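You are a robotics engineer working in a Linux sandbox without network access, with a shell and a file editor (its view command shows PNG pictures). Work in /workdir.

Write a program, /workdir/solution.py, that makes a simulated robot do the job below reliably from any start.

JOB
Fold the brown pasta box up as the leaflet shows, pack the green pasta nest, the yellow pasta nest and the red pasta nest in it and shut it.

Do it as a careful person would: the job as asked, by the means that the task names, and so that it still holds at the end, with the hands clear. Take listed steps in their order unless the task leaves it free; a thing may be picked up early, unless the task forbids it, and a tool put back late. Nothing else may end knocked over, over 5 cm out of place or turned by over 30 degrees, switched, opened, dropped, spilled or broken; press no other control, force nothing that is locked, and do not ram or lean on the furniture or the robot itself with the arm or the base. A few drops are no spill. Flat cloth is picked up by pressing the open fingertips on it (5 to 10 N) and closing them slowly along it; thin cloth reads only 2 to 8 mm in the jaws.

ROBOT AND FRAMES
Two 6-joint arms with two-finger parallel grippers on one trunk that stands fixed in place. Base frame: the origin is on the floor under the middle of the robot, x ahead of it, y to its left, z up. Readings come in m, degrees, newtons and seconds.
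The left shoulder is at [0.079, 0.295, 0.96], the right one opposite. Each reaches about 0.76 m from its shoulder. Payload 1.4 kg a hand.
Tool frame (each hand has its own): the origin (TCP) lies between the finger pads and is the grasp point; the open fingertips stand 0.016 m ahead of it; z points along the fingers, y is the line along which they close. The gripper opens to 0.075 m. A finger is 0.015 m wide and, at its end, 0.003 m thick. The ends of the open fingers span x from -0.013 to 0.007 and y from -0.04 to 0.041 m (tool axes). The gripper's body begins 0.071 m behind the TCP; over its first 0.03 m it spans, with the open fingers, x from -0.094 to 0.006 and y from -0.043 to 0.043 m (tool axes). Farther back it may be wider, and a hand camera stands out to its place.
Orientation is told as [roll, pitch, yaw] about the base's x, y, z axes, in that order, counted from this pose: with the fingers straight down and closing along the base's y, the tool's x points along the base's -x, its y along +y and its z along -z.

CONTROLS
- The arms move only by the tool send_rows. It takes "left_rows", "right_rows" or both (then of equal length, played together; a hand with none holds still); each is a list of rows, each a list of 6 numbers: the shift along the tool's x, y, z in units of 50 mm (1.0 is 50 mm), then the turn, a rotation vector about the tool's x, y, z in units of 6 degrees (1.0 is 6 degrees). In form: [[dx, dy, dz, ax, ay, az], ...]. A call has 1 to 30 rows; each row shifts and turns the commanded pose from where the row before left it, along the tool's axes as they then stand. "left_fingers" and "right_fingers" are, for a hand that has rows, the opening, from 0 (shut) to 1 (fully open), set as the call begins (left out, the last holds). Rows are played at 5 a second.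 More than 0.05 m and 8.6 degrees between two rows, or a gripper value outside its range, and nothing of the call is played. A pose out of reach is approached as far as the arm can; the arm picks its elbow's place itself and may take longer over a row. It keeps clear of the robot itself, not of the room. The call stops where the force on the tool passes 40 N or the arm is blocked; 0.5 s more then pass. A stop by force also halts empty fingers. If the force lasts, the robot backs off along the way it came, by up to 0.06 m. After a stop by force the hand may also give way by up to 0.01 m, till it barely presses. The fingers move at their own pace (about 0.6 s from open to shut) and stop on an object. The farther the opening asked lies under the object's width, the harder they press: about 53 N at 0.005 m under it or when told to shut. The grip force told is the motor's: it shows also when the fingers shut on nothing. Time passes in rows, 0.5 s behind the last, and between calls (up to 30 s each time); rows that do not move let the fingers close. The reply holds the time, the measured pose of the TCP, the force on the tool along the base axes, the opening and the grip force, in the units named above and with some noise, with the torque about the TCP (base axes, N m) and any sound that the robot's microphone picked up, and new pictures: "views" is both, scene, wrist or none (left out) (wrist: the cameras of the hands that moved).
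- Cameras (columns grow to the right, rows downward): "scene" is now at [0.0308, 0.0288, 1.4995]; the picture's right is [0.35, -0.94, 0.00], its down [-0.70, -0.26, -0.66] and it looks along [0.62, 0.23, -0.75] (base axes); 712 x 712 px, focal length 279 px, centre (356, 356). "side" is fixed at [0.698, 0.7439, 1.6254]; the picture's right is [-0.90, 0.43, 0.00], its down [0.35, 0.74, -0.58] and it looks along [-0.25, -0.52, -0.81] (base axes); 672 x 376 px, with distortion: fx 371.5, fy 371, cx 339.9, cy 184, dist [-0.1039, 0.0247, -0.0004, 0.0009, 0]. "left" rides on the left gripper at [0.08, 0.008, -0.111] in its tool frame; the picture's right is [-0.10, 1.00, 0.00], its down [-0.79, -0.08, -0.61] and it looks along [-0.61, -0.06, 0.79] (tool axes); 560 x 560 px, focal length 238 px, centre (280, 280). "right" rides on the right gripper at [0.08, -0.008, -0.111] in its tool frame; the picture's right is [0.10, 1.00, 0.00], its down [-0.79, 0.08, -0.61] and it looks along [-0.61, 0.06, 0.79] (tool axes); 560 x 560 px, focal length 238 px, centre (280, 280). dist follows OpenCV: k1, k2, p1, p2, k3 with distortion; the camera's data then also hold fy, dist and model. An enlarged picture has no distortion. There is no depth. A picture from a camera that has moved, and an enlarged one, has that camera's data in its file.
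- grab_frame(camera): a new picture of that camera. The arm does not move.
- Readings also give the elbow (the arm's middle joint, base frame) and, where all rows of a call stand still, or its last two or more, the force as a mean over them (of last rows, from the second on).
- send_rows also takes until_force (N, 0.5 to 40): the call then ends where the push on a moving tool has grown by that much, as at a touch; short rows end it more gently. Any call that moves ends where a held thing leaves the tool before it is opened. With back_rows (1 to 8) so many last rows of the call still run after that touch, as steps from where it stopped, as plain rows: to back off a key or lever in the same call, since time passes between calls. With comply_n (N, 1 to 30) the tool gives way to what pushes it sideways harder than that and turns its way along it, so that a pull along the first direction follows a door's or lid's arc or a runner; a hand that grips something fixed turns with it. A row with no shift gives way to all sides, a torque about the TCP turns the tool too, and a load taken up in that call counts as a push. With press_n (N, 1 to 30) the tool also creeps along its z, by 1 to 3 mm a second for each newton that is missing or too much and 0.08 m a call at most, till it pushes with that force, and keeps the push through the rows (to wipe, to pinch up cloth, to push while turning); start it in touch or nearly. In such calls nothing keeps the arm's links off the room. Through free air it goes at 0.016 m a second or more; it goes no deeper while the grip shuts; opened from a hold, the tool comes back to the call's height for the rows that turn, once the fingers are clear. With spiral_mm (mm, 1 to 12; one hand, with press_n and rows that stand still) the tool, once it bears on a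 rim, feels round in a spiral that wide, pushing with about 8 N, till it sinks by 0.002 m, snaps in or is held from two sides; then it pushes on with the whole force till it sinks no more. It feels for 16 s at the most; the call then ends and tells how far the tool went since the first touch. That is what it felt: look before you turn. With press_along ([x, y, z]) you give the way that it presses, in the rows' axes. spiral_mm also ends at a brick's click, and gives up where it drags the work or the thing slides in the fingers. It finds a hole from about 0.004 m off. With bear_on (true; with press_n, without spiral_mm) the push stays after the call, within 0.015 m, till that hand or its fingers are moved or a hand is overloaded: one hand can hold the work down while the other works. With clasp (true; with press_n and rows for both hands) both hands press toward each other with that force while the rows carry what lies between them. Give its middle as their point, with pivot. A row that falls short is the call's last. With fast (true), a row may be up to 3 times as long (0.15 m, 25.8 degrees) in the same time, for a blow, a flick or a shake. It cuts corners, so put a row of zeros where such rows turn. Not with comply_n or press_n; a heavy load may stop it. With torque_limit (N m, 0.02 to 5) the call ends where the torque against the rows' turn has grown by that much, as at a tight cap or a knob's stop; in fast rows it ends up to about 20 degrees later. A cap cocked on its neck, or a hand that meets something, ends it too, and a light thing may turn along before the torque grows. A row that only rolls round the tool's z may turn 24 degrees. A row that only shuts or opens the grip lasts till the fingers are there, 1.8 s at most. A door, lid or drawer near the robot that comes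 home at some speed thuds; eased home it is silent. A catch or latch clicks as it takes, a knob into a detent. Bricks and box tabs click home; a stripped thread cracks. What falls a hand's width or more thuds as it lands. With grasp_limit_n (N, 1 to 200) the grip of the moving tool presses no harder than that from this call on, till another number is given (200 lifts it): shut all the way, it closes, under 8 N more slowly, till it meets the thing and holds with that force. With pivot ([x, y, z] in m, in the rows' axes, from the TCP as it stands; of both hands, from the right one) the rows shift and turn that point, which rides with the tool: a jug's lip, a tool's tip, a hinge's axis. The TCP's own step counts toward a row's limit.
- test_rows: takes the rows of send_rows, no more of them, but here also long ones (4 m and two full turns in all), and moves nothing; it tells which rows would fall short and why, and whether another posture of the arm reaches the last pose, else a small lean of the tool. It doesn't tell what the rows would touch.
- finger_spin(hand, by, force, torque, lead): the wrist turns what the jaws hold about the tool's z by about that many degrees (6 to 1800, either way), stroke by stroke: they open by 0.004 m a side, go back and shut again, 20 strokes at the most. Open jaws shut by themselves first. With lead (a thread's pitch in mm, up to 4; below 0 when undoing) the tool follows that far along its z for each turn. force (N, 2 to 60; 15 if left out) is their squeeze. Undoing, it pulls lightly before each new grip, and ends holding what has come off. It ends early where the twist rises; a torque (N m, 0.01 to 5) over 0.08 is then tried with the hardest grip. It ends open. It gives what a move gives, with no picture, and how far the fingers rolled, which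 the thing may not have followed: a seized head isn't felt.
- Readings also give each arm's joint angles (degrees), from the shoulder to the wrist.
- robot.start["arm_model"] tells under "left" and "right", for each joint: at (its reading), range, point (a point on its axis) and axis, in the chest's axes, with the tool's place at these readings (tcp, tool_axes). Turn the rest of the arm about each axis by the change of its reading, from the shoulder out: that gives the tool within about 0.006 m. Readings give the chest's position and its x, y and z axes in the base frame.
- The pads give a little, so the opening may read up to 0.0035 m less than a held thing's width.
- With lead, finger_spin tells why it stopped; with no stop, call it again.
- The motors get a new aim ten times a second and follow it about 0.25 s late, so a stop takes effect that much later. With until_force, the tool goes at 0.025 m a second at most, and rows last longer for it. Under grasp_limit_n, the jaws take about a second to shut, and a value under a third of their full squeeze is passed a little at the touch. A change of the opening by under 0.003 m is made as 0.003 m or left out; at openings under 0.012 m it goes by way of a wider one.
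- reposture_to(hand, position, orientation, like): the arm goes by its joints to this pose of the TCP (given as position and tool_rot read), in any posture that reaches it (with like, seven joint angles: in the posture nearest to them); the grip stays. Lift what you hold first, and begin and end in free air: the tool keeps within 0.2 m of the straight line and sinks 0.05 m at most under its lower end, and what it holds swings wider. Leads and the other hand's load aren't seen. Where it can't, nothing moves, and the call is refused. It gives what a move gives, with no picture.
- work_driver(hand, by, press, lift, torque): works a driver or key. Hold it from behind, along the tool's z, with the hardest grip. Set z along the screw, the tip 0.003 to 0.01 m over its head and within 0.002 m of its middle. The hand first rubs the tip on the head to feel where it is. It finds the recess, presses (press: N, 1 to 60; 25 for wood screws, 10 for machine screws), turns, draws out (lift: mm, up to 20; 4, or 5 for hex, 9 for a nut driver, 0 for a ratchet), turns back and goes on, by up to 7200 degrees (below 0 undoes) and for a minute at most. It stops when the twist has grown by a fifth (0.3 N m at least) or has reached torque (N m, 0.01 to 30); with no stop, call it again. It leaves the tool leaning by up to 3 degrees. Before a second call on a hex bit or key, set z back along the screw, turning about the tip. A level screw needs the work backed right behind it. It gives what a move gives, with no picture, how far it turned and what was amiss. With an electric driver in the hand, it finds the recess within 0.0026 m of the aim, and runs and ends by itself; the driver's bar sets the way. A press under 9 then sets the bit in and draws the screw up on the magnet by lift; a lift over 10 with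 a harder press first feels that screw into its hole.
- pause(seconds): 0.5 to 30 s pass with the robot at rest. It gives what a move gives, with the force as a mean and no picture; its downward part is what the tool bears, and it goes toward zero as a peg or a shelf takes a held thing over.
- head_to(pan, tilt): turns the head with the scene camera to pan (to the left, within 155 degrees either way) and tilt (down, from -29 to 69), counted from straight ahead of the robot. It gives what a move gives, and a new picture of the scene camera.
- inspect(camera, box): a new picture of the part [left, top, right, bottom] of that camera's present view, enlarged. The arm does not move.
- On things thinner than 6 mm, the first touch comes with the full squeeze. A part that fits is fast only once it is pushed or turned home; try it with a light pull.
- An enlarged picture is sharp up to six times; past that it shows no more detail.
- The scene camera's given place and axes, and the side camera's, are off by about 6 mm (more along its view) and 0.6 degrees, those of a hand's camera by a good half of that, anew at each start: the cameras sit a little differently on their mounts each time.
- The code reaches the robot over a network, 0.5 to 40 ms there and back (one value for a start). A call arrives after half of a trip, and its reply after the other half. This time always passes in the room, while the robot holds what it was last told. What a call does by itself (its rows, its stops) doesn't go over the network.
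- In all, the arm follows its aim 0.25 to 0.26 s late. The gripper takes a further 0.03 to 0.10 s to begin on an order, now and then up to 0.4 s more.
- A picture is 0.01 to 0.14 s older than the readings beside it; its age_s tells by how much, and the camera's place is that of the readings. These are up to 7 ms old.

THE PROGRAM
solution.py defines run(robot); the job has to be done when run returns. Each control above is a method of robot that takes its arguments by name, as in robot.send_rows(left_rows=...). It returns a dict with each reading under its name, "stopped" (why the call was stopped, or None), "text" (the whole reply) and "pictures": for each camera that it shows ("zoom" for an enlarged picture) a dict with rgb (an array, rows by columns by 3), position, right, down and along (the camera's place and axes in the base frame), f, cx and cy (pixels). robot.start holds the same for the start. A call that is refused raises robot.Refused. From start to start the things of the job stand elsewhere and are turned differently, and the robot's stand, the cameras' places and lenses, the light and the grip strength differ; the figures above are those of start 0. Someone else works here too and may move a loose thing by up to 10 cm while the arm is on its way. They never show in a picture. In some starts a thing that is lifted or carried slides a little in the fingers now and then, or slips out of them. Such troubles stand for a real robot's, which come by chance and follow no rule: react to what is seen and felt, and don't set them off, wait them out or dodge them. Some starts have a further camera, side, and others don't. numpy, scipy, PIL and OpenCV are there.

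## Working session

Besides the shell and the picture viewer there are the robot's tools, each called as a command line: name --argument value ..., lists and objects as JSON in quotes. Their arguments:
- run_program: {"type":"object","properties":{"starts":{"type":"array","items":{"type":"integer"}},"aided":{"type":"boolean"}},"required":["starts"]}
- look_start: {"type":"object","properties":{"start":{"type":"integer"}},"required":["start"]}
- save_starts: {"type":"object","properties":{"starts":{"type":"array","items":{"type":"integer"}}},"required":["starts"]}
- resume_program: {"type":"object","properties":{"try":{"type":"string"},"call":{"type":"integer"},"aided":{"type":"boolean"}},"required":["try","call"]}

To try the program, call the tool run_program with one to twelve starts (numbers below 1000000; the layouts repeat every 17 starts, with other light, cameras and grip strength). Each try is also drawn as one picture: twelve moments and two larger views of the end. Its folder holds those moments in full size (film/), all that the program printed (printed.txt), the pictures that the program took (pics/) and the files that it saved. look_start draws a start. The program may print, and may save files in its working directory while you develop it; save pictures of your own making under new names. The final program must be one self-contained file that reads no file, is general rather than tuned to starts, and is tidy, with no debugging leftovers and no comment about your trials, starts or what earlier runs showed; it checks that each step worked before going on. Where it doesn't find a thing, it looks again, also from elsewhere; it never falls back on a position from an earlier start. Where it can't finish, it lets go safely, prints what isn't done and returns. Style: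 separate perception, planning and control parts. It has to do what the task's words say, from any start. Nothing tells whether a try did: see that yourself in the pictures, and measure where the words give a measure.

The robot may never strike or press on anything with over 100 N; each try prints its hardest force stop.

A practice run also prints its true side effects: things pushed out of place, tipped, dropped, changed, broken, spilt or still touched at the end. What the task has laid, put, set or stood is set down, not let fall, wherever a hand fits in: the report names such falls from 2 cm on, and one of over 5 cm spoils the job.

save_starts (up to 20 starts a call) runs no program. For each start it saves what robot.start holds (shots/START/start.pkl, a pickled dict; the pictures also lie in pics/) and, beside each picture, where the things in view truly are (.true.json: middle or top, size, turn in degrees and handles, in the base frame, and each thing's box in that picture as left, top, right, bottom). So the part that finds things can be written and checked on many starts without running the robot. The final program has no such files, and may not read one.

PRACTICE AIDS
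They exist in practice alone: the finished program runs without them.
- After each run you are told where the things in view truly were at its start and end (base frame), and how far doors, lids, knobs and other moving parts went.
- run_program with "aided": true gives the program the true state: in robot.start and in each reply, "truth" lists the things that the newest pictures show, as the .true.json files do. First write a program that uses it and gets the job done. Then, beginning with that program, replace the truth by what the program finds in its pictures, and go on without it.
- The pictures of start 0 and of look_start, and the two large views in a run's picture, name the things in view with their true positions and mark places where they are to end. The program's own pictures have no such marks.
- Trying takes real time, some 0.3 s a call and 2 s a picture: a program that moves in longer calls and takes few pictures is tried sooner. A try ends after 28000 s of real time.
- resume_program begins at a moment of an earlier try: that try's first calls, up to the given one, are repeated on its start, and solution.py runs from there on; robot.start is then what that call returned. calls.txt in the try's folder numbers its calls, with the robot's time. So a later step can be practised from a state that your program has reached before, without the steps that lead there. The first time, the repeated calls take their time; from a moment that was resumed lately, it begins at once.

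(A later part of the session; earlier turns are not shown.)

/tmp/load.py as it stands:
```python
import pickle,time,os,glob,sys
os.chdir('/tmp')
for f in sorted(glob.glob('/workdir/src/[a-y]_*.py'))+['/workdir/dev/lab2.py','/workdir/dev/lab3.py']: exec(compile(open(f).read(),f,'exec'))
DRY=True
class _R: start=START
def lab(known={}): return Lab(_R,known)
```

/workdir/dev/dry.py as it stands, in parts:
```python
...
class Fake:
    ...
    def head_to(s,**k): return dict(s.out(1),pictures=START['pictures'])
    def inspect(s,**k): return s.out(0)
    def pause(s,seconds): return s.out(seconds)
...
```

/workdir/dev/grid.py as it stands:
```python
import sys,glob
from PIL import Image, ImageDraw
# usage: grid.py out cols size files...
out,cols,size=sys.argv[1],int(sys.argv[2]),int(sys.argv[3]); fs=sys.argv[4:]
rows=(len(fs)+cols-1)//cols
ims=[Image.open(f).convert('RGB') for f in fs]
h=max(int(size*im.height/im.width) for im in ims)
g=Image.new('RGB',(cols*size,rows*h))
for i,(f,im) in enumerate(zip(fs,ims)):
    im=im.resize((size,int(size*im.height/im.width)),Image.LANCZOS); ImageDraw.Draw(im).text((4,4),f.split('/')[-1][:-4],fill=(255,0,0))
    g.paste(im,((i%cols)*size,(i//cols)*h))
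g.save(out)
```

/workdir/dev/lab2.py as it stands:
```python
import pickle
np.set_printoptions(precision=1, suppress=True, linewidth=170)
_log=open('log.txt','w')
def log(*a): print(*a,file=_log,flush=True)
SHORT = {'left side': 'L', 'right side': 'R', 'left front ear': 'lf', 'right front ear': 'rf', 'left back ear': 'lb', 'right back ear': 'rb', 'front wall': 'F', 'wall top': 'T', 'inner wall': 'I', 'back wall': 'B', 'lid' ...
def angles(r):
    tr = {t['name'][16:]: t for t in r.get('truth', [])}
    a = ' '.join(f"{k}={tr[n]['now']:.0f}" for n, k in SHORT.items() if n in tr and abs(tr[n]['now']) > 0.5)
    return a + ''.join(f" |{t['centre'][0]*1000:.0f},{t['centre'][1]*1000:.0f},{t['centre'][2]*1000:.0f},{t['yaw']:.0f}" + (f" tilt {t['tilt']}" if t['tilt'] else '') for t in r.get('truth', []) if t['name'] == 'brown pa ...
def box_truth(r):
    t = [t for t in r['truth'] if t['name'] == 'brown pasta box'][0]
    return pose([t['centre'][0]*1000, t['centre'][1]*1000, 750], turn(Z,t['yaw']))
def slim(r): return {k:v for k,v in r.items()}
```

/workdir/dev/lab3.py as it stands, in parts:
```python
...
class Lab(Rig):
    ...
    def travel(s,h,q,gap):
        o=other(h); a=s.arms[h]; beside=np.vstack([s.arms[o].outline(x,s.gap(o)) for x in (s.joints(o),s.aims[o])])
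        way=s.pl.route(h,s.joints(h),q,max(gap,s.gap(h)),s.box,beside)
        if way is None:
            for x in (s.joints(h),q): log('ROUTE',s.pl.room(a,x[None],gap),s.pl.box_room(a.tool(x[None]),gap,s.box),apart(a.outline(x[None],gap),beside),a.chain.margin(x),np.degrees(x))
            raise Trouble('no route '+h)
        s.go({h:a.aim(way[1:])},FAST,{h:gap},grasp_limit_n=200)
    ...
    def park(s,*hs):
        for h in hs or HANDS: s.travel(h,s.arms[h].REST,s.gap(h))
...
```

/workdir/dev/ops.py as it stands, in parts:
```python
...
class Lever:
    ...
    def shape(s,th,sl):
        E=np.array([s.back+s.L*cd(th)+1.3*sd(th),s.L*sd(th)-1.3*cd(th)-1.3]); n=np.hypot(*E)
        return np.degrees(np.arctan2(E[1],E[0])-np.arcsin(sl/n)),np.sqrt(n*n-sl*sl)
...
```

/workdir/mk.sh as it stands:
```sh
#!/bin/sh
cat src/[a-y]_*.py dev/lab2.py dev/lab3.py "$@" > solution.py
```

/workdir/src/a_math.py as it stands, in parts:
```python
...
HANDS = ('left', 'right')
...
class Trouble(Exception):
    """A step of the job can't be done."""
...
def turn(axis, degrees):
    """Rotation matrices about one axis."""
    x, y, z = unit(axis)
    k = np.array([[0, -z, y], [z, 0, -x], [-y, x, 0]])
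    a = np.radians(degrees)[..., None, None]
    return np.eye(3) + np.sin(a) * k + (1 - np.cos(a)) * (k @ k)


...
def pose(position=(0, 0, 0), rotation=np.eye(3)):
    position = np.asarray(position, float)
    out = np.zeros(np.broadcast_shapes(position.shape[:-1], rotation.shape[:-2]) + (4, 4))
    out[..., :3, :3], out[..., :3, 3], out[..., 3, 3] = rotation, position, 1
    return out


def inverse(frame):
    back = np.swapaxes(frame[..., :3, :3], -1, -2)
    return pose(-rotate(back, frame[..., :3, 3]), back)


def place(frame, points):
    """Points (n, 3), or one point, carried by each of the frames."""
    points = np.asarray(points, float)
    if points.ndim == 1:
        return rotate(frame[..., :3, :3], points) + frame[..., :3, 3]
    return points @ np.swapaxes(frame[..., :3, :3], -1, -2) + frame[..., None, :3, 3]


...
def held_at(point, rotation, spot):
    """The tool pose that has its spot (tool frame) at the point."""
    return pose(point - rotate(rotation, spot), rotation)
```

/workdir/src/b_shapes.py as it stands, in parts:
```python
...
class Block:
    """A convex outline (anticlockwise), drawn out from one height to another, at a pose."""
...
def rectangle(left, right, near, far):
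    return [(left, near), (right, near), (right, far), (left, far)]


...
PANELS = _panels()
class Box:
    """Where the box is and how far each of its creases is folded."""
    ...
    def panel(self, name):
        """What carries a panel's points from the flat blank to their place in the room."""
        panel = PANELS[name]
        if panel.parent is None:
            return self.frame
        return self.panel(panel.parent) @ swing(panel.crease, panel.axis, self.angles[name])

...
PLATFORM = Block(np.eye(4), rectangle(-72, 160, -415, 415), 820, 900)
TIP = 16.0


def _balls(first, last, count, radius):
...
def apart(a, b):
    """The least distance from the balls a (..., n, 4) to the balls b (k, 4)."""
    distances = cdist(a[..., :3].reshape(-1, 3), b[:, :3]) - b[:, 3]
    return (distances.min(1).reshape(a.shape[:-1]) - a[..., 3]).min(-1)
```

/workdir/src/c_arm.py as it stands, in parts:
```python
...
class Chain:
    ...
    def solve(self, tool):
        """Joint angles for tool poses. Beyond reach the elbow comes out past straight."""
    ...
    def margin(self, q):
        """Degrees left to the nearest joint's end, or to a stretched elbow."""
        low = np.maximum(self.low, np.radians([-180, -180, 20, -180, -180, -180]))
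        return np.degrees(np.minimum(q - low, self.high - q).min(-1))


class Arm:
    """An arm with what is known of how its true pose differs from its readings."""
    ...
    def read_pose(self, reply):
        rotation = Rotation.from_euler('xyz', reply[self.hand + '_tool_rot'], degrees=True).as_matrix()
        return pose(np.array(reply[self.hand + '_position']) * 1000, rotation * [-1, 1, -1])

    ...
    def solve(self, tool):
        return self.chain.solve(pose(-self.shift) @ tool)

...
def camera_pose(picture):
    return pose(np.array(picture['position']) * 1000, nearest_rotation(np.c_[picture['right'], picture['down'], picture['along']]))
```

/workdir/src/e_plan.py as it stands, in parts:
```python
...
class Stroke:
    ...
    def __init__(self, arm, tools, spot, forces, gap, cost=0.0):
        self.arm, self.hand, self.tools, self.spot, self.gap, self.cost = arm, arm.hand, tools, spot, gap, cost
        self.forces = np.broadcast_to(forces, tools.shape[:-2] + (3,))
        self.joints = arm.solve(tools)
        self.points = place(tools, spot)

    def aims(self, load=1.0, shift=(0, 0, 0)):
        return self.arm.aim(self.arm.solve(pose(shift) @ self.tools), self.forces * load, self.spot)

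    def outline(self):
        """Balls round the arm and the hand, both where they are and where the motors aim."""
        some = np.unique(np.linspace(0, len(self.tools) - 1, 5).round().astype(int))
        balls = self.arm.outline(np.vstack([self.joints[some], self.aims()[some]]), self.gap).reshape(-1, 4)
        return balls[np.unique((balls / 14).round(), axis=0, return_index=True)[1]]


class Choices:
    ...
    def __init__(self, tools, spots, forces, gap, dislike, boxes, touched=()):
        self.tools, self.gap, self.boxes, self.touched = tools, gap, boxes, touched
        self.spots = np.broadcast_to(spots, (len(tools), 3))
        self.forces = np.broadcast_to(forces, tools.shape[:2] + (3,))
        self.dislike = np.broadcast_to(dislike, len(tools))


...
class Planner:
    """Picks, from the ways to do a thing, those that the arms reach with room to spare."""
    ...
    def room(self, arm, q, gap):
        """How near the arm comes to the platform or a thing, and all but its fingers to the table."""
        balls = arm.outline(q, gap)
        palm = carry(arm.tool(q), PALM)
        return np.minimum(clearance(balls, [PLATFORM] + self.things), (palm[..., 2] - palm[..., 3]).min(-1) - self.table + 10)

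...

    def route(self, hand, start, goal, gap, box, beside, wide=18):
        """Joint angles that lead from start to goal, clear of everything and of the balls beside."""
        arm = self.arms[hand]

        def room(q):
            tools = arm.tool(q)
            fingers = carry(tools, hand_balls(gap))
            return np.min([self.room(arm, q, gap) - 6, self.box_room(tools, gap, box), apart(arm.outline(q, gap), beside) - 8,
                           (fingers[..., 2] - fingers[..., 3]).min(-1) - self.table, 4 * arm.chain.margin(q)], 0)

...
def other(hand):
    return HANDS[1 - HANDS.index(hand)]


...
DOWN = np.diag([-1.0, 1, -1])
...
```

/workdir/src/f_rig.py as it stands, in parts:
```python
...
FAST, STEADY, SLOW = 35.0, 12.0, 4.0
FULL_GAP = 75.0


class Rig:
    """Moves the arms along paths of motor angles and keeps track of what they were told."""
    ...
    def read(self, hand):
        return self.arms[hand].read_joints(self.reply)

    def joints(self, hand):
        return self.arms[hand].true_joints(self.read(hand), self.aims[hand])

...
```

View /tmp/g.png

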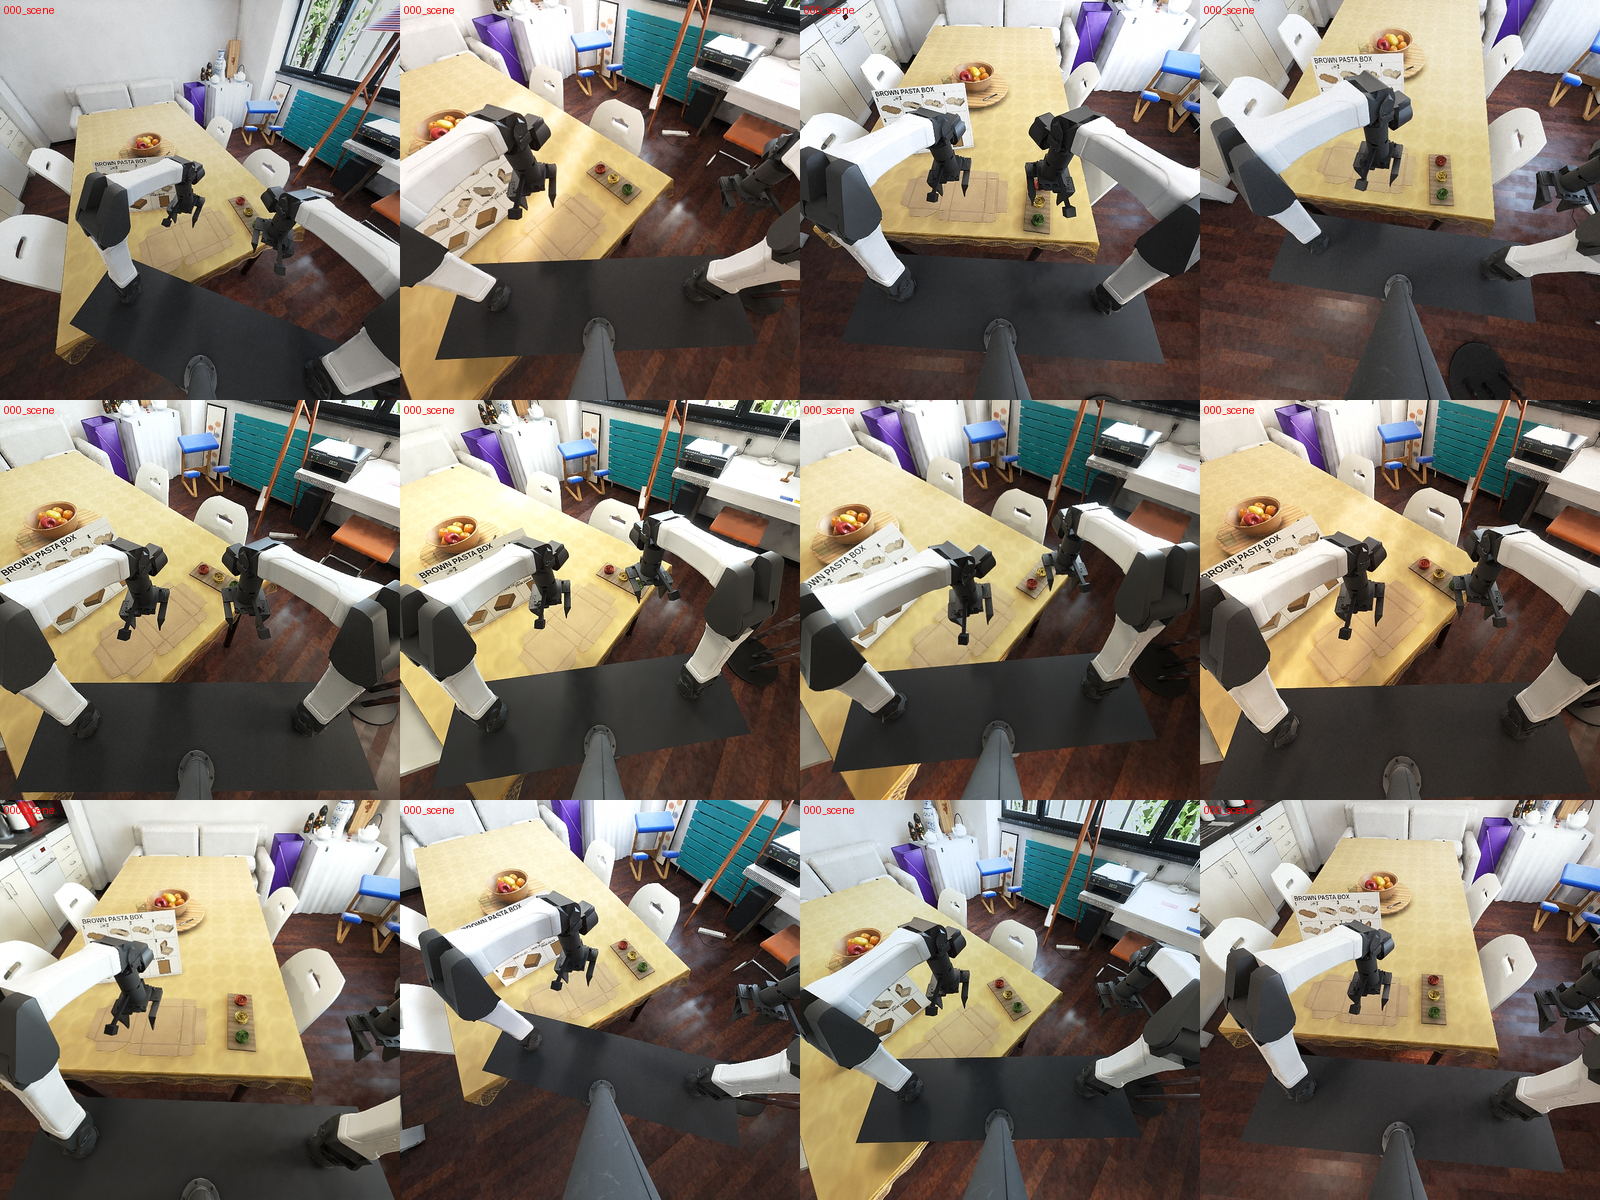

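```bash
cd /workdir && ls runs/0{23,29,30,35,45,52}_start9/pics/*zoom.png | wc -l; python3 dev/grid.py /tmp/g.png 4 400 $(ls runs/023_start9/pics/*zoom.png | sed -n '1p;3p;5p') $(ls runs/029_start9/pics/*zoom.png | tail -2) $(ls runs/030_start9/pics/*zoom.png | tail -1) $(ls runs/045_start9/pics/*zoom.png | sed -n '2p;4p;$p') $(ls runs/052_start9/pics/*zoom.png | sed -n '1p;2p;4p'); cat runs/052_start9/pics/524_zoom.json; python3 -c "
from PIL import Image; print(Image.open('/workdir/runs/052_start9/pics/524_zoom.png').size)"
```

```text
31
{"position": [0.0235, 0.0026, 1.4844], "right": [0.0381, -0.9993, 0.0], "down": [-0.8662, -0.033, -0.4987], "along": [0.4983, 0.019, -0.8668], "f": 1685.4, "cx": 361.1, "cy": 478.1, "age_s": 0.091}(712, 712)
```

View /tmp/g.png

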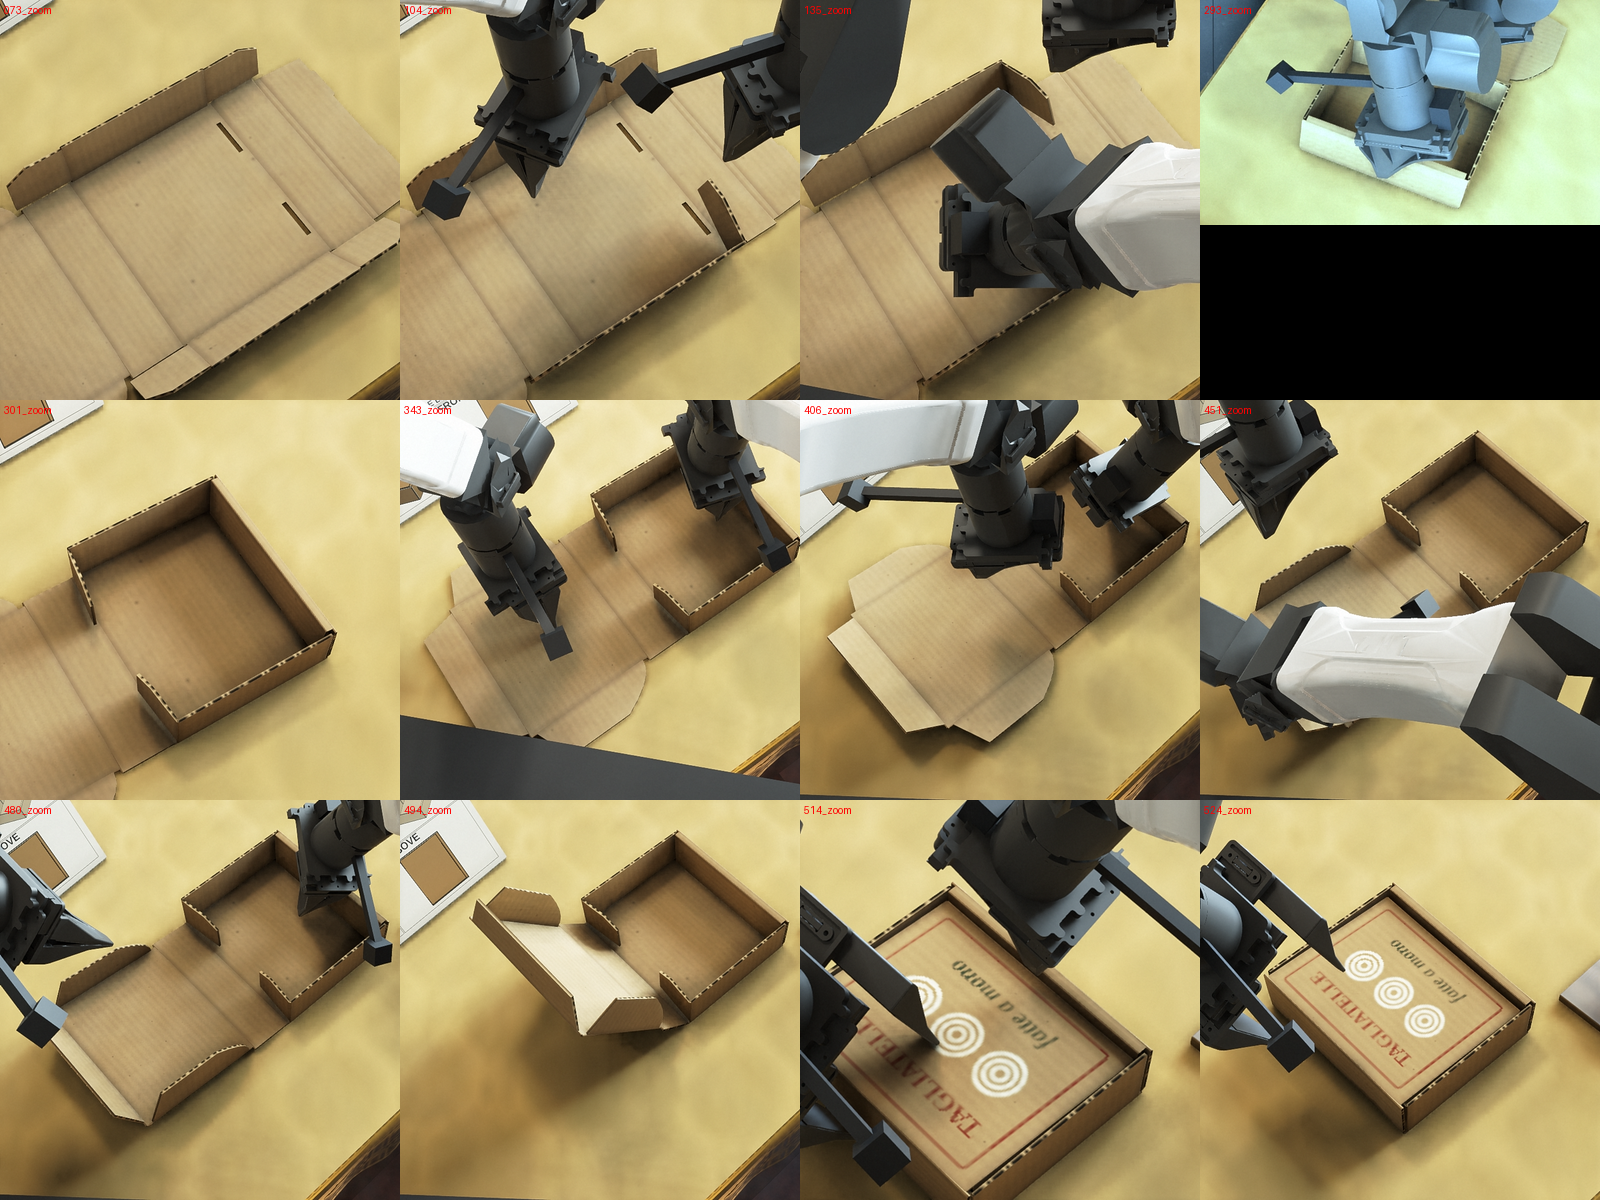

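```bash
cd /workdir && python3 - <<'E'
p='src/e_plan.py'; s=open(p).read()
s=s.replace('''    def route(self, hand''','''    def lookouts(self, hand, box, count, beside):
        """Postures, as unlike each other as can be, from which the hand's camera sees much of the flat blank."""
        arm, random = self.arms[hand], np.random.default_rng(1)
        lean, heading, spin = random.uniform((0, -130, -180), (42, 130, 180), (3000, 3)).T
        tips = place(box.frame, random.uniform((-170, -220, 65), (170, 320, 110), (3000, 3)))
        tools = held_at(tips, turn(Z, heading) @ turn(Y, -lean) @ turn(Z, spin) @ DOWN, TIP * Z)
        corners = place(box.frame, np.vstack([np.c_[panel.outline, 0 * panel.outline[:, 0]] for panel in PANELS.values()]))
        seen = place(inverse(tools @ arm.camera), corners)
        inside = (np.abs(seen[..., :2] + [0, 0.3] * seen[..., 2:]) < [0.95, 0.65] * seen[..., 2:]).all(-1)
        q = arm.solve(tools)
        q = q[(inside.mean(1) > 0.5) & (arm.chain.margin(q) > 10)]
        q = q[(self.room(arm, q, FULL_GAP) > 50) & (apart(arm.outline(q, FULL_GAP), beside) > 50)]
        if len(q) < count:
            raise Trouble(f'the {hand} hand cannot look at the box')
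        chosen = [np.argmin(np.linalg.norm(q - q.mean(0), axis=1))]
        while len(chosen) < count:
            chosen.append(np.argmax(cdist(q / q.std(0), q[chosen] / q.std(0)).min(1)))
        return q[chosen][np.argsort(q[chosen, 5])]

    def route(self, hand''')
open(p,'w').write(s)
p='src/f_rig.py'; s=open(p).read()
s=s.replace("FULL_GAP = 75.0\n",""); open(p,'w').write(s)
p='src/b_shapes.py'; s=open(p).read()
s=s.replace("TIP = 16.0\n","TIP = 16.0\nFULL_GAP = 75.0\n"); open(p,'w').write(s)
E
cat > dev/collect.py <<'E'
def run(robot):
    g=Lab.__new__(Lab); Rig.__init__(g,robot,robot.start); g.rec=[]; g.looked=True; g.pl=Planner(g.arms,750); g.box=Box(box_truth(robot.start)); g.track=lambda *a,**k:None
    g.pl.things=[Block(g.box.frame@pose((255,0,0),turn(Y,12)),rectangle(0,150,-100,450),0,280)]
    out={'start':{k:v for k,v in robot.start.items() if k!='pictures'}|{'pictures':{h:{k:v for k,v in robot.start['pictures'][h].items() if k!='rgb'} for h in HANDS}},'views':[],'head':[]}
    g.park()
    r=robot.head_to(pan=3,tilt=56); pic=r['pictures']['scene']; out['head'].append(r)
    for p,half in (((0,60,0),330),((0,-330,0),200),((0,-50,0),560)):
        c=place(inverse(camera_pose(pic)),place(g.box.frame,p)); u,v=pic['f']*c[:2]/c[2]+[pic['cx'],pic['cy']]; half=half*pic['f']/c[2]
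        u,v=np.clip([u,v],half,711-half); out['head'].append(robot.inspect(camera='scene',box=[int(u-half),int(v-half),int(u+half),int(v+half)]))
    for h in HANDS:
        o=other(h)
        for q in g.pl.lookouts(h,g.box,12,g.arms[o].outline(g.joints(o),75)):
            g.travel(h,q,75); out['views'].append((h,g.aims[h],robot.grab_frame(camera=h)))
        g.park(h)
    out['head'].append(robot.inspect(camera='scene',box=[150,150,600,600]))
    pickle.dump(out,open('data.pkl','wb'))
E
./mk.sh dev/collect.py; sed -i 's/    def inspect(s,\*\*k): return s.out(0)/    def inspect(s,**k): return s.out(0)\n    grab_frame=inspect/' dev/dry.py; time python3 dev/dry.py
```

```text
last:
dry t 74.60000000000001
real	0m1.531s
user	0m1.416s
sys	0m0.144s
```

```bash
cd /workdir && cat > /tmp/t.py <<'E'
exec(open('/tmp/load.py').read())
for n in range(17):
    S=pickle.load(open(f'/workdir/shots/{n}/start.pkl','rb')); o=[]
    for h in HANDS:
        a=Arm(S,h); c=inverse(a.read_pose(S))@camera_pose(S['pictures'][h]); o+=[c[:3,3].round(),(c[:3,2]*100).round(),round(S['pictures'][h]['f'])]
    p=S['pictures']['scene']; print(n,*o,p['rgb'].shape[0],round(p['f']),np.round(p['position'],2)*100,list(S['pictures'])[3:], 'dist' in p or 'dist' in S['pictures']['left'])
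E
python3 /tmp/t.py
```

```text
0 [  79.    8. -112.] [-61.  -6.  79.] 238 [  81.   -7. -111.] [-61.   6.  79.] 238 712 279 [  3.   3. 150.] ['side'] False
1 [  81.    8. -112.] [-61.  -6.  79.] 238 [  80.   -8. -111.] [-61.   6.  79.] 238 712 356 [  2.   1. 148.] ['side'] False
2 [  80.    7. -112.] [-61.  -6.  79.] 238 [  79.   -7. -111.] [-61.   6.  79.] 238 712 314 [  2.  -0. 149.] ['side'] False
3 [  81.    9. -112.] [-61.  -6.  79.] 238 [  82.   -8. -111.] [-61.   6.  79.] 238 712 326 [  2.   0. 148.] ['side'] False
4 [  79.    8. -112.] [-61.  -6.  79.] 238 [  81.   -8. -111.] [-61.   6.  79.] 238 712 299 [  1.   1. 148.] ['side'] False
5 [  79.    9. -112.] [-61.  -6.  79.] 238 [  81.   -8. -111.] [-61.   6.  79.] 238 712 346 [  3.  -1. 149.] ['side'] False
6 [  82.    7. -112.] [-61.  -6.  79.] 238 [  79.   -8. -111.] [-61.   6.  79.] 238 712 302 [  3.  -0. 149.] ['side'] False
7 [  80.    7. -112.] [-61.  -6.  79.] 238 [  80.   -7. -111.] [-61.   6.  79.] 238 712 348 [  3.  -0. 149.] ['side'] False
8 [  81.    9. -111.] [-61.  -6.  79.] 238 [  81.   -8. -112.] [-61.   6.  79.] 238 712 314 [  3.  -1. 149.] ['side'] False
9 [  80.    6. -112.] [-61.  -6.  79.] 238 [  79.   -8. -111.] [-61.   6.  79.] 238 712 331 [  2.  -1. 149.] ['side'] False
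10 [  80.    9. -112.] [-61.  -6.  79.] 238 [  82.   -8. -111.] [-61.   6.  79.] 238 712 369 [  3.  -0. 149.] ['side'] False
11 [  79.    8. -112.] [-61.  -6.  79.] 238 [  81.   -7. -111.] [-61.   6.  79.] 238 712 360 [  3.   0. 149.] ['side'] False
12 [  81.    7. -112.] [-61.  -6.  79.] 238 [  80.   -8. -111.] [-61.   6.  79.] 238 712 307 [  2.  -1. 148.] ['side'] False
13 [  80.    9. -112.] [-61.  -6.  79.] 238 [  81.   -9. -111.] [-61.   6.  79.] 238 712 284 [  1.   2. 148.] ['side'] False
14 [  82.    7. -112.] [-61.  -6.  79.] 238 [  79.   -8. -111.] [-61.   6.  79.] 238 712 281 [  3.  -0. 149.] ['side'] False
15 [  81.    9. -112.] [-61.  -6.  79.] 238 [  80.   -9. -111.] [-61.   6.  79.] 238 712 320 [  3.   1. 149.] ['side'] False
16 [  81.    7. -112.] [-61.  -6.  79.] 238 [  80.   -8. -111.] [-61.   6.  79.] 238 712 274 [  3.   0. 149.] ['side'] False
```

run_program --starts '[2,3,0,10,14]' --aided true

```text
start 2: the program ran to its end; ended at 75 s after 57 calls; force stops 0; side effects: none; picture: runs/053_start2/film.png
truly, at the start (base frame, m): brown pasta box middle [0.322, 0.14, 0.751], turned 45.0 degrees; green pasta nest middle [0.501, -0.154, 0.771], turned -46.0 degrees; brown pasta box inside top [0.32, 0.141, 0.753], turned 45.0 degrees; yellow pasta nest middle [0.566, -0.092, 0.771], turned 4.0 degrees; red pasta nest middle [0.631, -0.03, 0.771], turned 54.0 degrees; brown pasta box back wall middle [0.25, 0.211, 0.751], turned to -0.0 degrees (shut 90.0, open 0.0); brown pasta box left side middle [0.24, 0.058, 0.751], turned to 0.0 degrees (shut 90.0, open 0.0); brown pasta box left back ear middle [0.169, 0.129, 0.751], turned to 0.0 degrees (shut 90.0, open 0.0); brown pasta box right side middle [0.403,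 0.221, 0.751], turned to 0.0 degrees (shut 90.0, open 0.0); brown pasta box right back ear middle [0.332, 0.292, 0.751], turned to 0.0 degrees (shut 90.0, open 0.0); brown pasta box front wall middle [0.393, 0.068, 0.751], turned to -0.0 degrees (shut 90.0, open 0.0); brown pasta box lid middle [0.183, 0.278, 0.751], turned to 0.0 degrees (shut 90.0, open 0.0); brown pasta box wall top middle [0.412, 0.049, 0.751], turned to -0.0 degrees (shut 90.0, open 0.0); brown pasta box left front ear middle [0.312, -0.015, 0.751], turned to -0.0 degrees (shut 90.0, open 0.0); brown pasta box left lid wing middle [0.106, 0.206, 0.751], turned to 0.0 degrees (shut 90.0, open 0.0); brown pasta box right front ear middle [0.476, 0.149, 0.751], turned to -0.0 degrees (shut 90.0, open 0.0)
truly, at the end (base frame, m): brown pasta box middle [0.322, 0.14, 0.751], turned 45.0 degrees; green pasta nest middle [0.501, -0.154, 0.771], turned -46.0 degrees; brown pasta box inside top [0.32, 0.141, 0.753], turned 45.0 degrees; yellow pasta nest middle [0.566, -0.092, 0.771], turned 4.0 degrees; red pasta nest middle [0.631, -0.03, 0.771], turned 54.0 degrees; brown pasta box right lid wing middle [0.255, 0.355, 0.751], turned to 0.0 degrees (shut 90.0, open 0.0); box leaflet middle [0.425, 0.497, 0.883], turned -39.0 degrees; brown pasta box lid flap middle [0.118, 0.343, 0.751], turned to 0.0 degrees (shut 90.0, open 0.0); brown pasta box lid middle [0.183, 0.278, 0.751], turned to 0.0 degrees (shut 90.0, open 0.0); brown pasta box right back ear middle [0.332, 0.292, 0.751], turned to 0.0 degrees (shut 90.0, open 0.0); brown pasta box back wall middle [0.25, 0.211, 0.751], turned to -0.0 degrees (shut 90.0, open 0.0); brown pasta box left lid wing middle [0.106, 0.206, 0.751], turned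 to 0.0 degrees (shut 90.0, open 0.0); brown pasta box right side middle [0.403, 0.221, 0.751], turned to 0.0 degrees (shut 90.0, open 0.0); brown pasta box left back ear middle [0.169, 0.129, 0.751], turned to 0.0 degrees (shut 90.0, open 0.0)
truly, parts that move: brown pasta box back wall turns from 90 (shut) to 0 (open) degrees: -0 at the start, -0 to -0 on the way, -0 at the end; brown pasta box left side turns from 90 (shut) to 0 (open) degrees: 0 at the start, 0 to 0 on the way, 0 at the end; brown pasta box left back ear turns from 90 (shut) to 0 (open) degrees: 0 at the start, 0 to 0 on the way, 0 at the end; brown pasta box right side turns from 90 (shut) to 0 (open) degrees: 0 at the start, 0 to 0 on the way, 0 at the end; brown pasta box right back ear turns from 90 (shut) to 0 (open) degrees: 0 at the start, 0 to 0 on the way, 0 at the end; brown pasta box front wall turns from 90 (shut) to 0 (open) degrees: -0 at the start, -0 to -0 on the way, -0 at the end; brown pasta box lid turns from 90 (shut) to 0 (open) degrees: 0 at the start, 0 to 0 on the way, 0 at the end; brown pasta box wall top turns from 90 (shut) to 0 (open) degrees: -0 at the start, -0 to -0 on the way, -0 at the end

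start 3: the program ran to its end; ended at 85 s after 58 calls; force stops 0; side effects: none; picture: runs/053_start3/film.png
truly, at the start (base frame, m): brown pasta box middle [0.476, 0.171, 0.751], turned 0.0 degrees; green pasta nest middle [0.352, -0.139, 0.771], turned -95.0 degrees; brown pasta box inside top [0.476, 0.173, 0.753], turned 0.0 degrees; yellow pasta nest middle [0.442, -0.148, 0.771], turned -45.0 degrees; red pasta nest middle [0.531, -0.156, 0.771], turned 5.0 degrees; brown pasta box left side middle [0.36, 0.171, 0.751], turned to 0.0 degrees (shut 90.0, open 0.0); brown pasta box left back ear middle [0.361, 0.271, 0.751], turned to 0.0 degrees (shut 90.0, open 0.0); brown pasta box left front ear middle [0.36, 0.069, 0.751], turned to -0.0 degrees (shut 90.0, open 0.0); brown pasta box back wall middle [0.476, 0.272, 0.751], turned to -0.0 degrees (shut 90.0, open 0.0); brown pasta box front wall middle [0.476, 0.07, 0.751], turned to -0.0 degrees (shut 90.0, open 0.0); brown pasta box wall top middle [0.476, 0.043, 0.751], turned to -0.0 degrees (shut 90.0, open 0.0); brown pasta box left lid wing middle [0.371, 0.371, 0.751], turned to 0.0 degrees (shut 90.0, open 0.0); pasta board middle [0.442, -0.148, 0.754], turned -95.0 degrees; brown pasta box inner wall middle [0.476, 0.016, 0.751], turned to 0.0 degrees (shut 90.0, open 0.0); brown pasta box lid middle [0.476, 0.367, 0.751], turned to 0.0 degrees (shut 90.0, open 0.0); brown pasta box right side middle [0.592, 0.171, 0.751], turned to 0.0 degrees (shut 90.0, open 0.0)
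truly, at the end (base frame, m): brown pasta box middle [0.476, 0.171, 0.751], turned 0.0 degrees; green pasta nest middle [0.352, -0.139, 0.771], turned -95.0 degrees; brown pasta box inside top [0.476, 0.173, 0.753], turned 0.0 degrees; yellow pasta nest middle [0.442, -0.148, 0.771], turned -45.0 degrees; red pasta nest middle [0.531, -0.156, 0.771], turned 5.0 degrees; brown pasta box left lid wing middle [0.371, 0.371, 0.751], turned to 0.0 degrees (shut 90.0, open 0.0); brown pasta box left back ear middle [0.361, 0.271, 0.751], turned to 0.0 degrees (shut 90.0, open 0.0); brown pasta box lid flap middle [0.476, 0.458, 0.751], turned to 0.0 degrees (shut 90.0, open 0.0); brown pasta box lid middle [0.476, 0.367, 0.751], turned to 0.0 degrees (shut 90.0, open 0.0)
truly, parts that move: brown pasta box left side turns from 90 (shut) to 0 (open) degrees: 0 at the start, 0 to 0 on the way, 0 at the end; brown pasta box left back ear turns from 90 (shut) to 0 (open) degrees: 0 at the start, 0 to 0 on the way, 0 at the end; brown pasta box left front ear turns from 90 (shut) to 0 (open) degrees: -0 at the start, -0 to -0 on the way, -0 at the end; brown pasta box back wall turns from 90 (shut) to 0 (open) degrees: -0 at the start, -0 to -0 on the way, -0 at the end; brown pasta box front wall turns from 90 (shut) to 0 (open) degrees: -0 at the start, -0 to -0 on the way, -0 at the end; brown pasta box wall top turns from 90 (shut) to 0 (open) degrees: -0 at the start, -0 to -0 on the way, -0 at the end; brown pasta box left lid wing turns from 90 (shut) to 0 (open) degrees: 0 at the start, 0 to 0 on the way, 0 at the end; brown pasta box inner wall turns from 90 (shut) to 0 (open) degrees: 0 at the start, 0 to 0 on the way, 0 at the end

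start 0: the program ran to its end; ended at 82 s after 58 calls; force stops 0; side effects: none; picture: runs/053_start0/film.png
truly, at the start (base frame, m): brown pasta box middle [0.428, 0.175, 0.751], turned 45.0 degrees; green pasta nest middle [0.567, -0.109, 0.771], turned -49.0 degrees; brown pasta box inside top [0.426, 0.176, 0.753], turned 45.0 degrees; yellow pasta nest middle [0.636, -0.05, 0.771], turned 1.0 degrees; red pasta nest middle [0.704, 0.008, 0.771], turned 51.0 degrees; brown pasta box back wall middle [0.356, 0.246, 0.751], turned to -0.0 degrees (shut 90.0, open 0.0); brown pasta box left back ear middle [0.275, 0.164, 0.751], turned to 0.0 degrees (shut 90.0, open 0.0); brown pasta box left side middle [0.346, 0.093, 0.751], turned to 0.0 degrees (shut 90.0, open 0.0); brown pasta box lid middle [0.289, 0.314, 0.751], turned to 0.0 degrees (shut 90.0, open 0.0); brown pasta box left lid wing middle [0.212, 0.241, 0.751], turned to 0.0 degrees (shut 90.0, open 0.0); brown pasta box right back ear middle [0.438, 0.327, 0.751], turned to 0.0 degrees (shut 90.0, open 0.0); brown pasta box left front ear middle [0.418, 0.021, 0.751], turned to -0.0 degrees (shut 90.0, open 0.0); brown pasta box right side middle [0.509, 0.257, 0.751], turned to 0.0 degrees (shut 90.0, open 0.0); brown pasta box right lid wing middle [0.361, 0.39, 0.751], turned to 0.0 degrees (shut 90.0, open 0.0); brown pasta box front wall middle [0.499, 0.104, 0.751], turned to -0.0 degrees (shut 90.0, open 0.0); brown pasta box lid flap middle [0.224, 0.378, 0.751], turned to 0.0 degrees (shut 90.0, open 0.0)
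truly, at the end (base frame, m): brown pasta box middle [0.428, 0.175, 0.751], turned 45.0 degrees; green pasta nest middle [0.567, -0.109, 0.771], turned -49.0 degrees; brown pasta box inside top [0.426, 0.176, 0.753], turned 45.0 degrees; yellow pasta nest middle [0.636, -0.05, 0.771], turned 1.0 degrees; red pasta nest middle [0.704, 0.008, 0.771], turned 51.0 degrees; brown pasta box lid flap middle [0.224, 0.378, 0.751], turned to 0.0 degrees (shut 90.0, open 0.0); brown pasta box lid middle [0.289, 0.314, 0.751], turned to 0.0 degrees (shut 90.0, open 0.0); brown pasta box right lid wing middle [0.361, 0.39, 0.751], turned to 0.0 degrees (shut 90.0, open 0.0); brown pasta box left lid wing middle [0.212, 0.241, 0.751], turned to 0.0 degrees (shut 90.0, open 0.0); brown pasta box back wall middle [0.356, 0.246, 0.751], turned to -0.0 degrees (shut 90.0, open 0.0); brown pasta box right back ear middle [0.438, 0.327, 0.751], turned to 0.0 degrees (shut 90.0, open 0.0); brown pasta box left back ear middle [0.275, 0.164, 0.751], turned to 0.0 degrees (shut 90.0, open 0.0); box leaflet middle [0.534, 0.576, 0.883], turned -62.0 degrees
truly, parts that move: brown pasta box back wall turns from 90 (shut) to 0 (open) degrees: -0 at the start, -0 to -0 on the way, -0 at the end; brown pasta box left back ear turns from 90 (shut) to 0 (open) degrees: 0 at the start, 0 to 0 on the way, 0 at the end; brown pasta box left side turns from 90 (shut) to 0 (open) degrees: 0 at the start, 0 to 0 on the way, 0 at the end; brown pasta box lid turns from 90 (shut) to 0 (open) degrees: 0 at the start, 0 to 0 on the way, 0 at the end; brown pasta box left lid wing turns from 90 (shut) to 0 (open) degrees: 0 at the start, 0 to 0 on the way, 0 at the end; brown pasta box right back ear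 turns from 90 (shut) to 0 (open) degrees: 0 at the start, 0 to 0 on the way, 0 at the end; brown pasta box left front ear turns from 90 (shut) to 0 (open) degrees: -0 at the start, -0 to -0 on the way, -0 at the end; brown pasta box right side turns from 90 (shut) to 0 (open) degrees: 0 at the start, 0 to 0 on the way, 0 at the end

start 10: the program ran to its end; ended at 77 s after 57 calls; force stops 0; side effects: none; picture: runs/053_start10/film.png
truly, at the start (base frame, m): brown pasta box middle [0.463, 0.069, 0.751], turned 45.0 degrees; green pasta nest middle [0.593, -0.255, 0.771], turned -46.0 degrees; brown pasta box inside top [0.462, 0.07, 0.753], turned 45.0 degrees; yellow pasta nest middle [0.658, -0.192, 0.771], turned 4.0 degrees; red pasta nest middle [0.723, -0.129, 0.771], turned 54.0 degrees; brown pasta box left back ear middle [0.31, 0.058, 0.751], turned to 0.0 degrees (shut 90.0, open 0.0); brown pasta box left lid wing middle [0.248, 0.135, 0.751], turned to 0.0 degrees (shut 90.0, open 0.0); brown pasta box back wall middle [0.392, 0.14, 0.751], turned to -0.0 degrees (shut 90.0, open 0.0); brown pasta box lid middle [0.324, 0.208, 0.751], turned to 0.0 degrees (shut 90.0, open 0.0); brown pasta box left side middle [0.381, -0.013, 0.751], turned to 0.0 degrees (shut 90.0, open 0.0); brown pasta box lid flap middle [0.26, 0.272, 0.751], turned to 0.0 degrees (shut 90.0, open 0.0); brown pasta box left front ear middle [0.454, -0.085, 0.751], turned to -0.0 degrees (shut 90.0, open 0.0); brown pasta box right back ear middle [0.474, 0.221, 0.751], turned to 0.0 degrees (shut 90.0, open 0.0); brown pasta box right lid wing middle [0.396, 0.284, 0.751], turned to 0.0 degrees (shut 90.0, open 0.0); brown pasta box right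 side middle [0.545, 0.151, 0.751], turned to 0.0 degrees (shut 90.0, open 0.0); brown pasta box front wall middle [0.534, -0.002, 0.751], turned to -0.0 degrees (shut 90.0, open 0.0)
truly, at the end (base frame, m): brown pasta box middle [0.463, 0.069, 0.751], turned 45.0 degrees; green pasta nest middle [0.593, -0.255, 0.771], turned -46.0 degrees; brown pasta box inside top [0.462, 0.07, 0.753], turned 45.0 degrees; yellow pasta nest middle [0.658, -0.192, 0.771], turned 4.0 degrees; red pasta nest middle [0.723, -0.129, 0.771], turned 54.0 degrees; brown pasta box lid flap middle [0.26, 0.272, 0.751], turned to 0.0 degrees (shut 90.0, open 0.0); brown pasta box right lid wing middle [0.396, 0.284, 0.751], turned to 0.0 degrees (shut 90.0, open 0.0); brown pasta box lid middle [0.324, 0.208, 0.751], turned to 0.0 degrees (shut 90.0, open 0.0)
truly, parts that move: brown pasta box left back ear turns from 90 (shut) to 0 (open) degrees: 0 at the start, 0 to 0 on the way, 0 at the end; brown pasta box left lid wing turns from 90 (shut) to 0 (open) degrees: 0 at the start, 0 to 0 on the way, 0 at the end; brown pasta box back wall turns from 90 (shut) to 0 (open) degrees: -0 at the start, -0 to -0 on the way, -0 at the end; brown pasta box lid turns from 90 (shut) to 0 (open) degrees: 0 at the start, 0 to 0 on the way, 0 at the end; brown pasta box left side turns from 90 (shut) to 0 (open) degrees: 0 at the start, 0 to 0 on the way, 0 at the end; brown pasta box lid flap turns from 90 (shut) to 0 (open) degrees: 0 at the start, 0 to 0 on the way, 0 at the end; brown pasta box left front ear turns from 90 (shut) to 0 (open) degrees: -0 at the start, -0 to -0 on the way, -0 at the end; brown pasta box right back ear turns from 90 (shut) to 0 (open) degrees: 0 at the start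, 0 to 0 on the way, 0 at the end

start 14: the program ran to its end; ended at 70 s after 57 calls; force stops 0; side effects: none; picture: runs/053_start14/film.png
truly, at the start (base frame, m): brown pasta box middle [0.286, 0.175, 0.751], turned 45.0 degrees; green pasta nest middle [0.429, -0.101, 0.771], turned -59.0 degrees; brown pasta box inside top [0.285, 0.176, 0.753], turned 45.0 degrees; yellow pasta nest middle [0.506, -0.055, 0.771], turned -9.0 degrees; red pasta nest middle [0.583, -0.008, 0.771], turned 41.0 degrees; brown pasta box front wall middle [0.357, 0.104, 0.751], turned to -0.0 degrees (shut 90.0, open 0.0); brown pasta box wall top middle [0.377, 0.084, 0.751], turned to -0.0 degrees (shut 90.0, open 0.0); brown pasta box left side middle [0.204, 0.093, 0.751], turned to 0.0 degrees (shut 90.0, open 0.0); brown pasta box back wall middle [0.215, 0.246, 0.751], turned to -0.0 degrees (shut 90.0, open 0.0); brown pasta box right side middle [0.368, 0.257, 0.751], turned to 0.0 degrees (shut 90.0, open 0.0); brown pasta box inner wall middle [0.396, 0.065, 0.751], turned to 0.0 degrees (shut 90.0, open 0.0); brown pasta box left front ear middle [0.277, 0.021, 0.751], turned to -0.0 degrees (shut 90.0, open 0.0); brown pasta box right front ear middle [0.44, 0.184, 0.751], turned to -0.0 degrees (shut 90.0, open 0.0); brown pasta box left back ear middle [0.134, 0.164, 0.751], turned to 0.0 degrees (shut 90.0, open 0.0); brown pasta box right back ear middle [0.297, 0.327, 0.751], turned to 0.0 degrees (shut 90.0, open 0.0); brown pasta box lid middle [0.147, 0.314, 0.751], turned to 0.0 degrees (shut 90.0, open 0.0)
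truly, at the end (base frame, m): brown pasta box middle [0.286, 0.175, 0.751], turned 45.0 degrees; green pasta nest middle [0.429, -0.101, 0.771], turned -59.0 degrees; brown pasta box inside top [0.285, 0.176, 0.753], turned 45.0 degrees; yellow pasta nest middle [0.506, -0.055, 0.771], turned -9.0 degrees; red pasta nest middle [0.583, -0.008, 0.771], turned 41.0 degrees; brown pasta box right lid wing middle [0.22, 0.39, 0.751], turned to 0.0 degrees (shut 90.0, open 0.0); box leaflet middle [0.381, 0.572, 0.883], turned -40.0 degrees; brown pasta box lid flap middle [0.083, 0.378, 0.751], turned to 0.0 degrees (shut 90.0, open 0.0); brown pasta box lid middle [0.147, 0.314, 0.751], turned to 0.0 degrees (shut 90.0, open 0.0); brown pasta box right back ear middle [0.297, 0.327, 0.751], turned to 0.0 degrees (shut 90.0, open 0.0); brown pasta box back wall middle [0.215, 0.246, 0.751], turned to -0.0 degrees (shut 90.0, open 0.0); brown pasta box left lid wing middle [0.071, 0.241, 0.751], turned to 0.0 degrees (shut 90.0, open 0.0); brown pasta box right side middle [0.368, 0.257, 0.751], turned to 0.0 degrees (shut 90.0, open 0.0); brown pasta box left back ear middle [0.134, 0.164, 0.751], turned to 0.0 degrees (shut 90.0, open 0.0)
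truly, parts that move: brown pasta box front wall turns from 90 (shut) to 0 (open) degrees: -0 at the start, -0 to -0 on the way, -0 at the end; brown pasta box wall top turns from 90 (shut) to 0 (open) degrees: -0 at the start, -0 to -0 on the way, -0 at the end; brown pasta box left side turns from 90 (shut) to 0 (open) degrees: 0 at the start, 0 to 0 on the way, 0 at the end; brown pasta box back wall turns from 90 (shut) to 0 (open) degrees: -0 at the start, -0 to -0 on the way, -0 at the end; brown pasta box right side turns from 90 (shut) to 0 (open) degrees: 0 at the start, 0 to 0 on the way, 0 at the end; brown pasta box inner wall turns from 90 (shut) to 0 (open) degrees: 0 at the start, 0 to 0 on the way, 0 at the end; brown pasta box left front ear turns from 90 (shut) to 0 (open) degrees: -0 at the start, -0 to -0 on the way, -0 at the end; brown pasta box right front ear turns from 90 (shut) to 0 (open) degrees: -0 at the start, -0 to -0 on the way, -0 at the end
```

```bash
cd /workdir && cat > /tmp/t.py <<'E'
import pickle,cv2,numpy as np
rows=[]
for n in (2,3,0,10,14):
    D=pickle.load(open(f'/workdir/runs/053_start{n}/data.pkl','rb'))
    ims=[list(r['pictures'].values())[0]['rgb'] for r in D['head'][1:4]]+[D['views'][i][2]['pictures'][D['views'][i][0]]['rgb'] for i in (3,17)]
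    rows.append(np.hstack([cv2.resize(i,(320,320),interpolation=cv2.INTER_AREA) for i in ims]))
    print([t for r in D['head'] for t in r['truth'] if 'leaflet' in t['name']][:1])
cv2.imwrite('/tmp/g.png',np.vstack(rows)[...,::-1])
print([t for t in D['head'][0]['truth'] if t['name'] in('brown pasta box','pasta board','red pasta nest')])
E
python3 /tmp/t.py
```

```text
[{'name': 'box leaflet', 'centre': [0.425, 0.497, 0.883], 'size': [0.42, 0.193, 0.265], 'yaw': -39.0, 'tilt': 0, 'foot_top_z': [0.75, 1.015]}]
[]
[{'name': 'box leaflet', 'centre': [0.534, 0.576, 0.883], 'size': [0.42, 0.193, 0.265], 'yaw': -62.0, 'tilt': 0, 'foot_top_z': [0.75, 1.015]}]
[]
[{'name': 'box leaflet', 'centre': [0.381, 0.572, 0.883], 'size': [0.42, 0.193, 0.265], 'yaw': -40.0, 'tilt': 0, 'foot_top_z': [0.75, 1.015]}]
[{'name': 'brown pasta box', 'centre': [0.286, 0.175, 0.751], 'size': [0.183, 0.153, 0.003], 'yaw': 45.0, 'tilt': 0, 'foot_top_z': [0.75, 0.753]}, {'name': 'red pasta nest', 'centre': [0.583, -0.008, 0.771], 'size': [0.054, 0.054, 0.024], 'yaw': 41.0, 'tilt': 0, 'foot_top_z': [0.759, 0.783]}]
```

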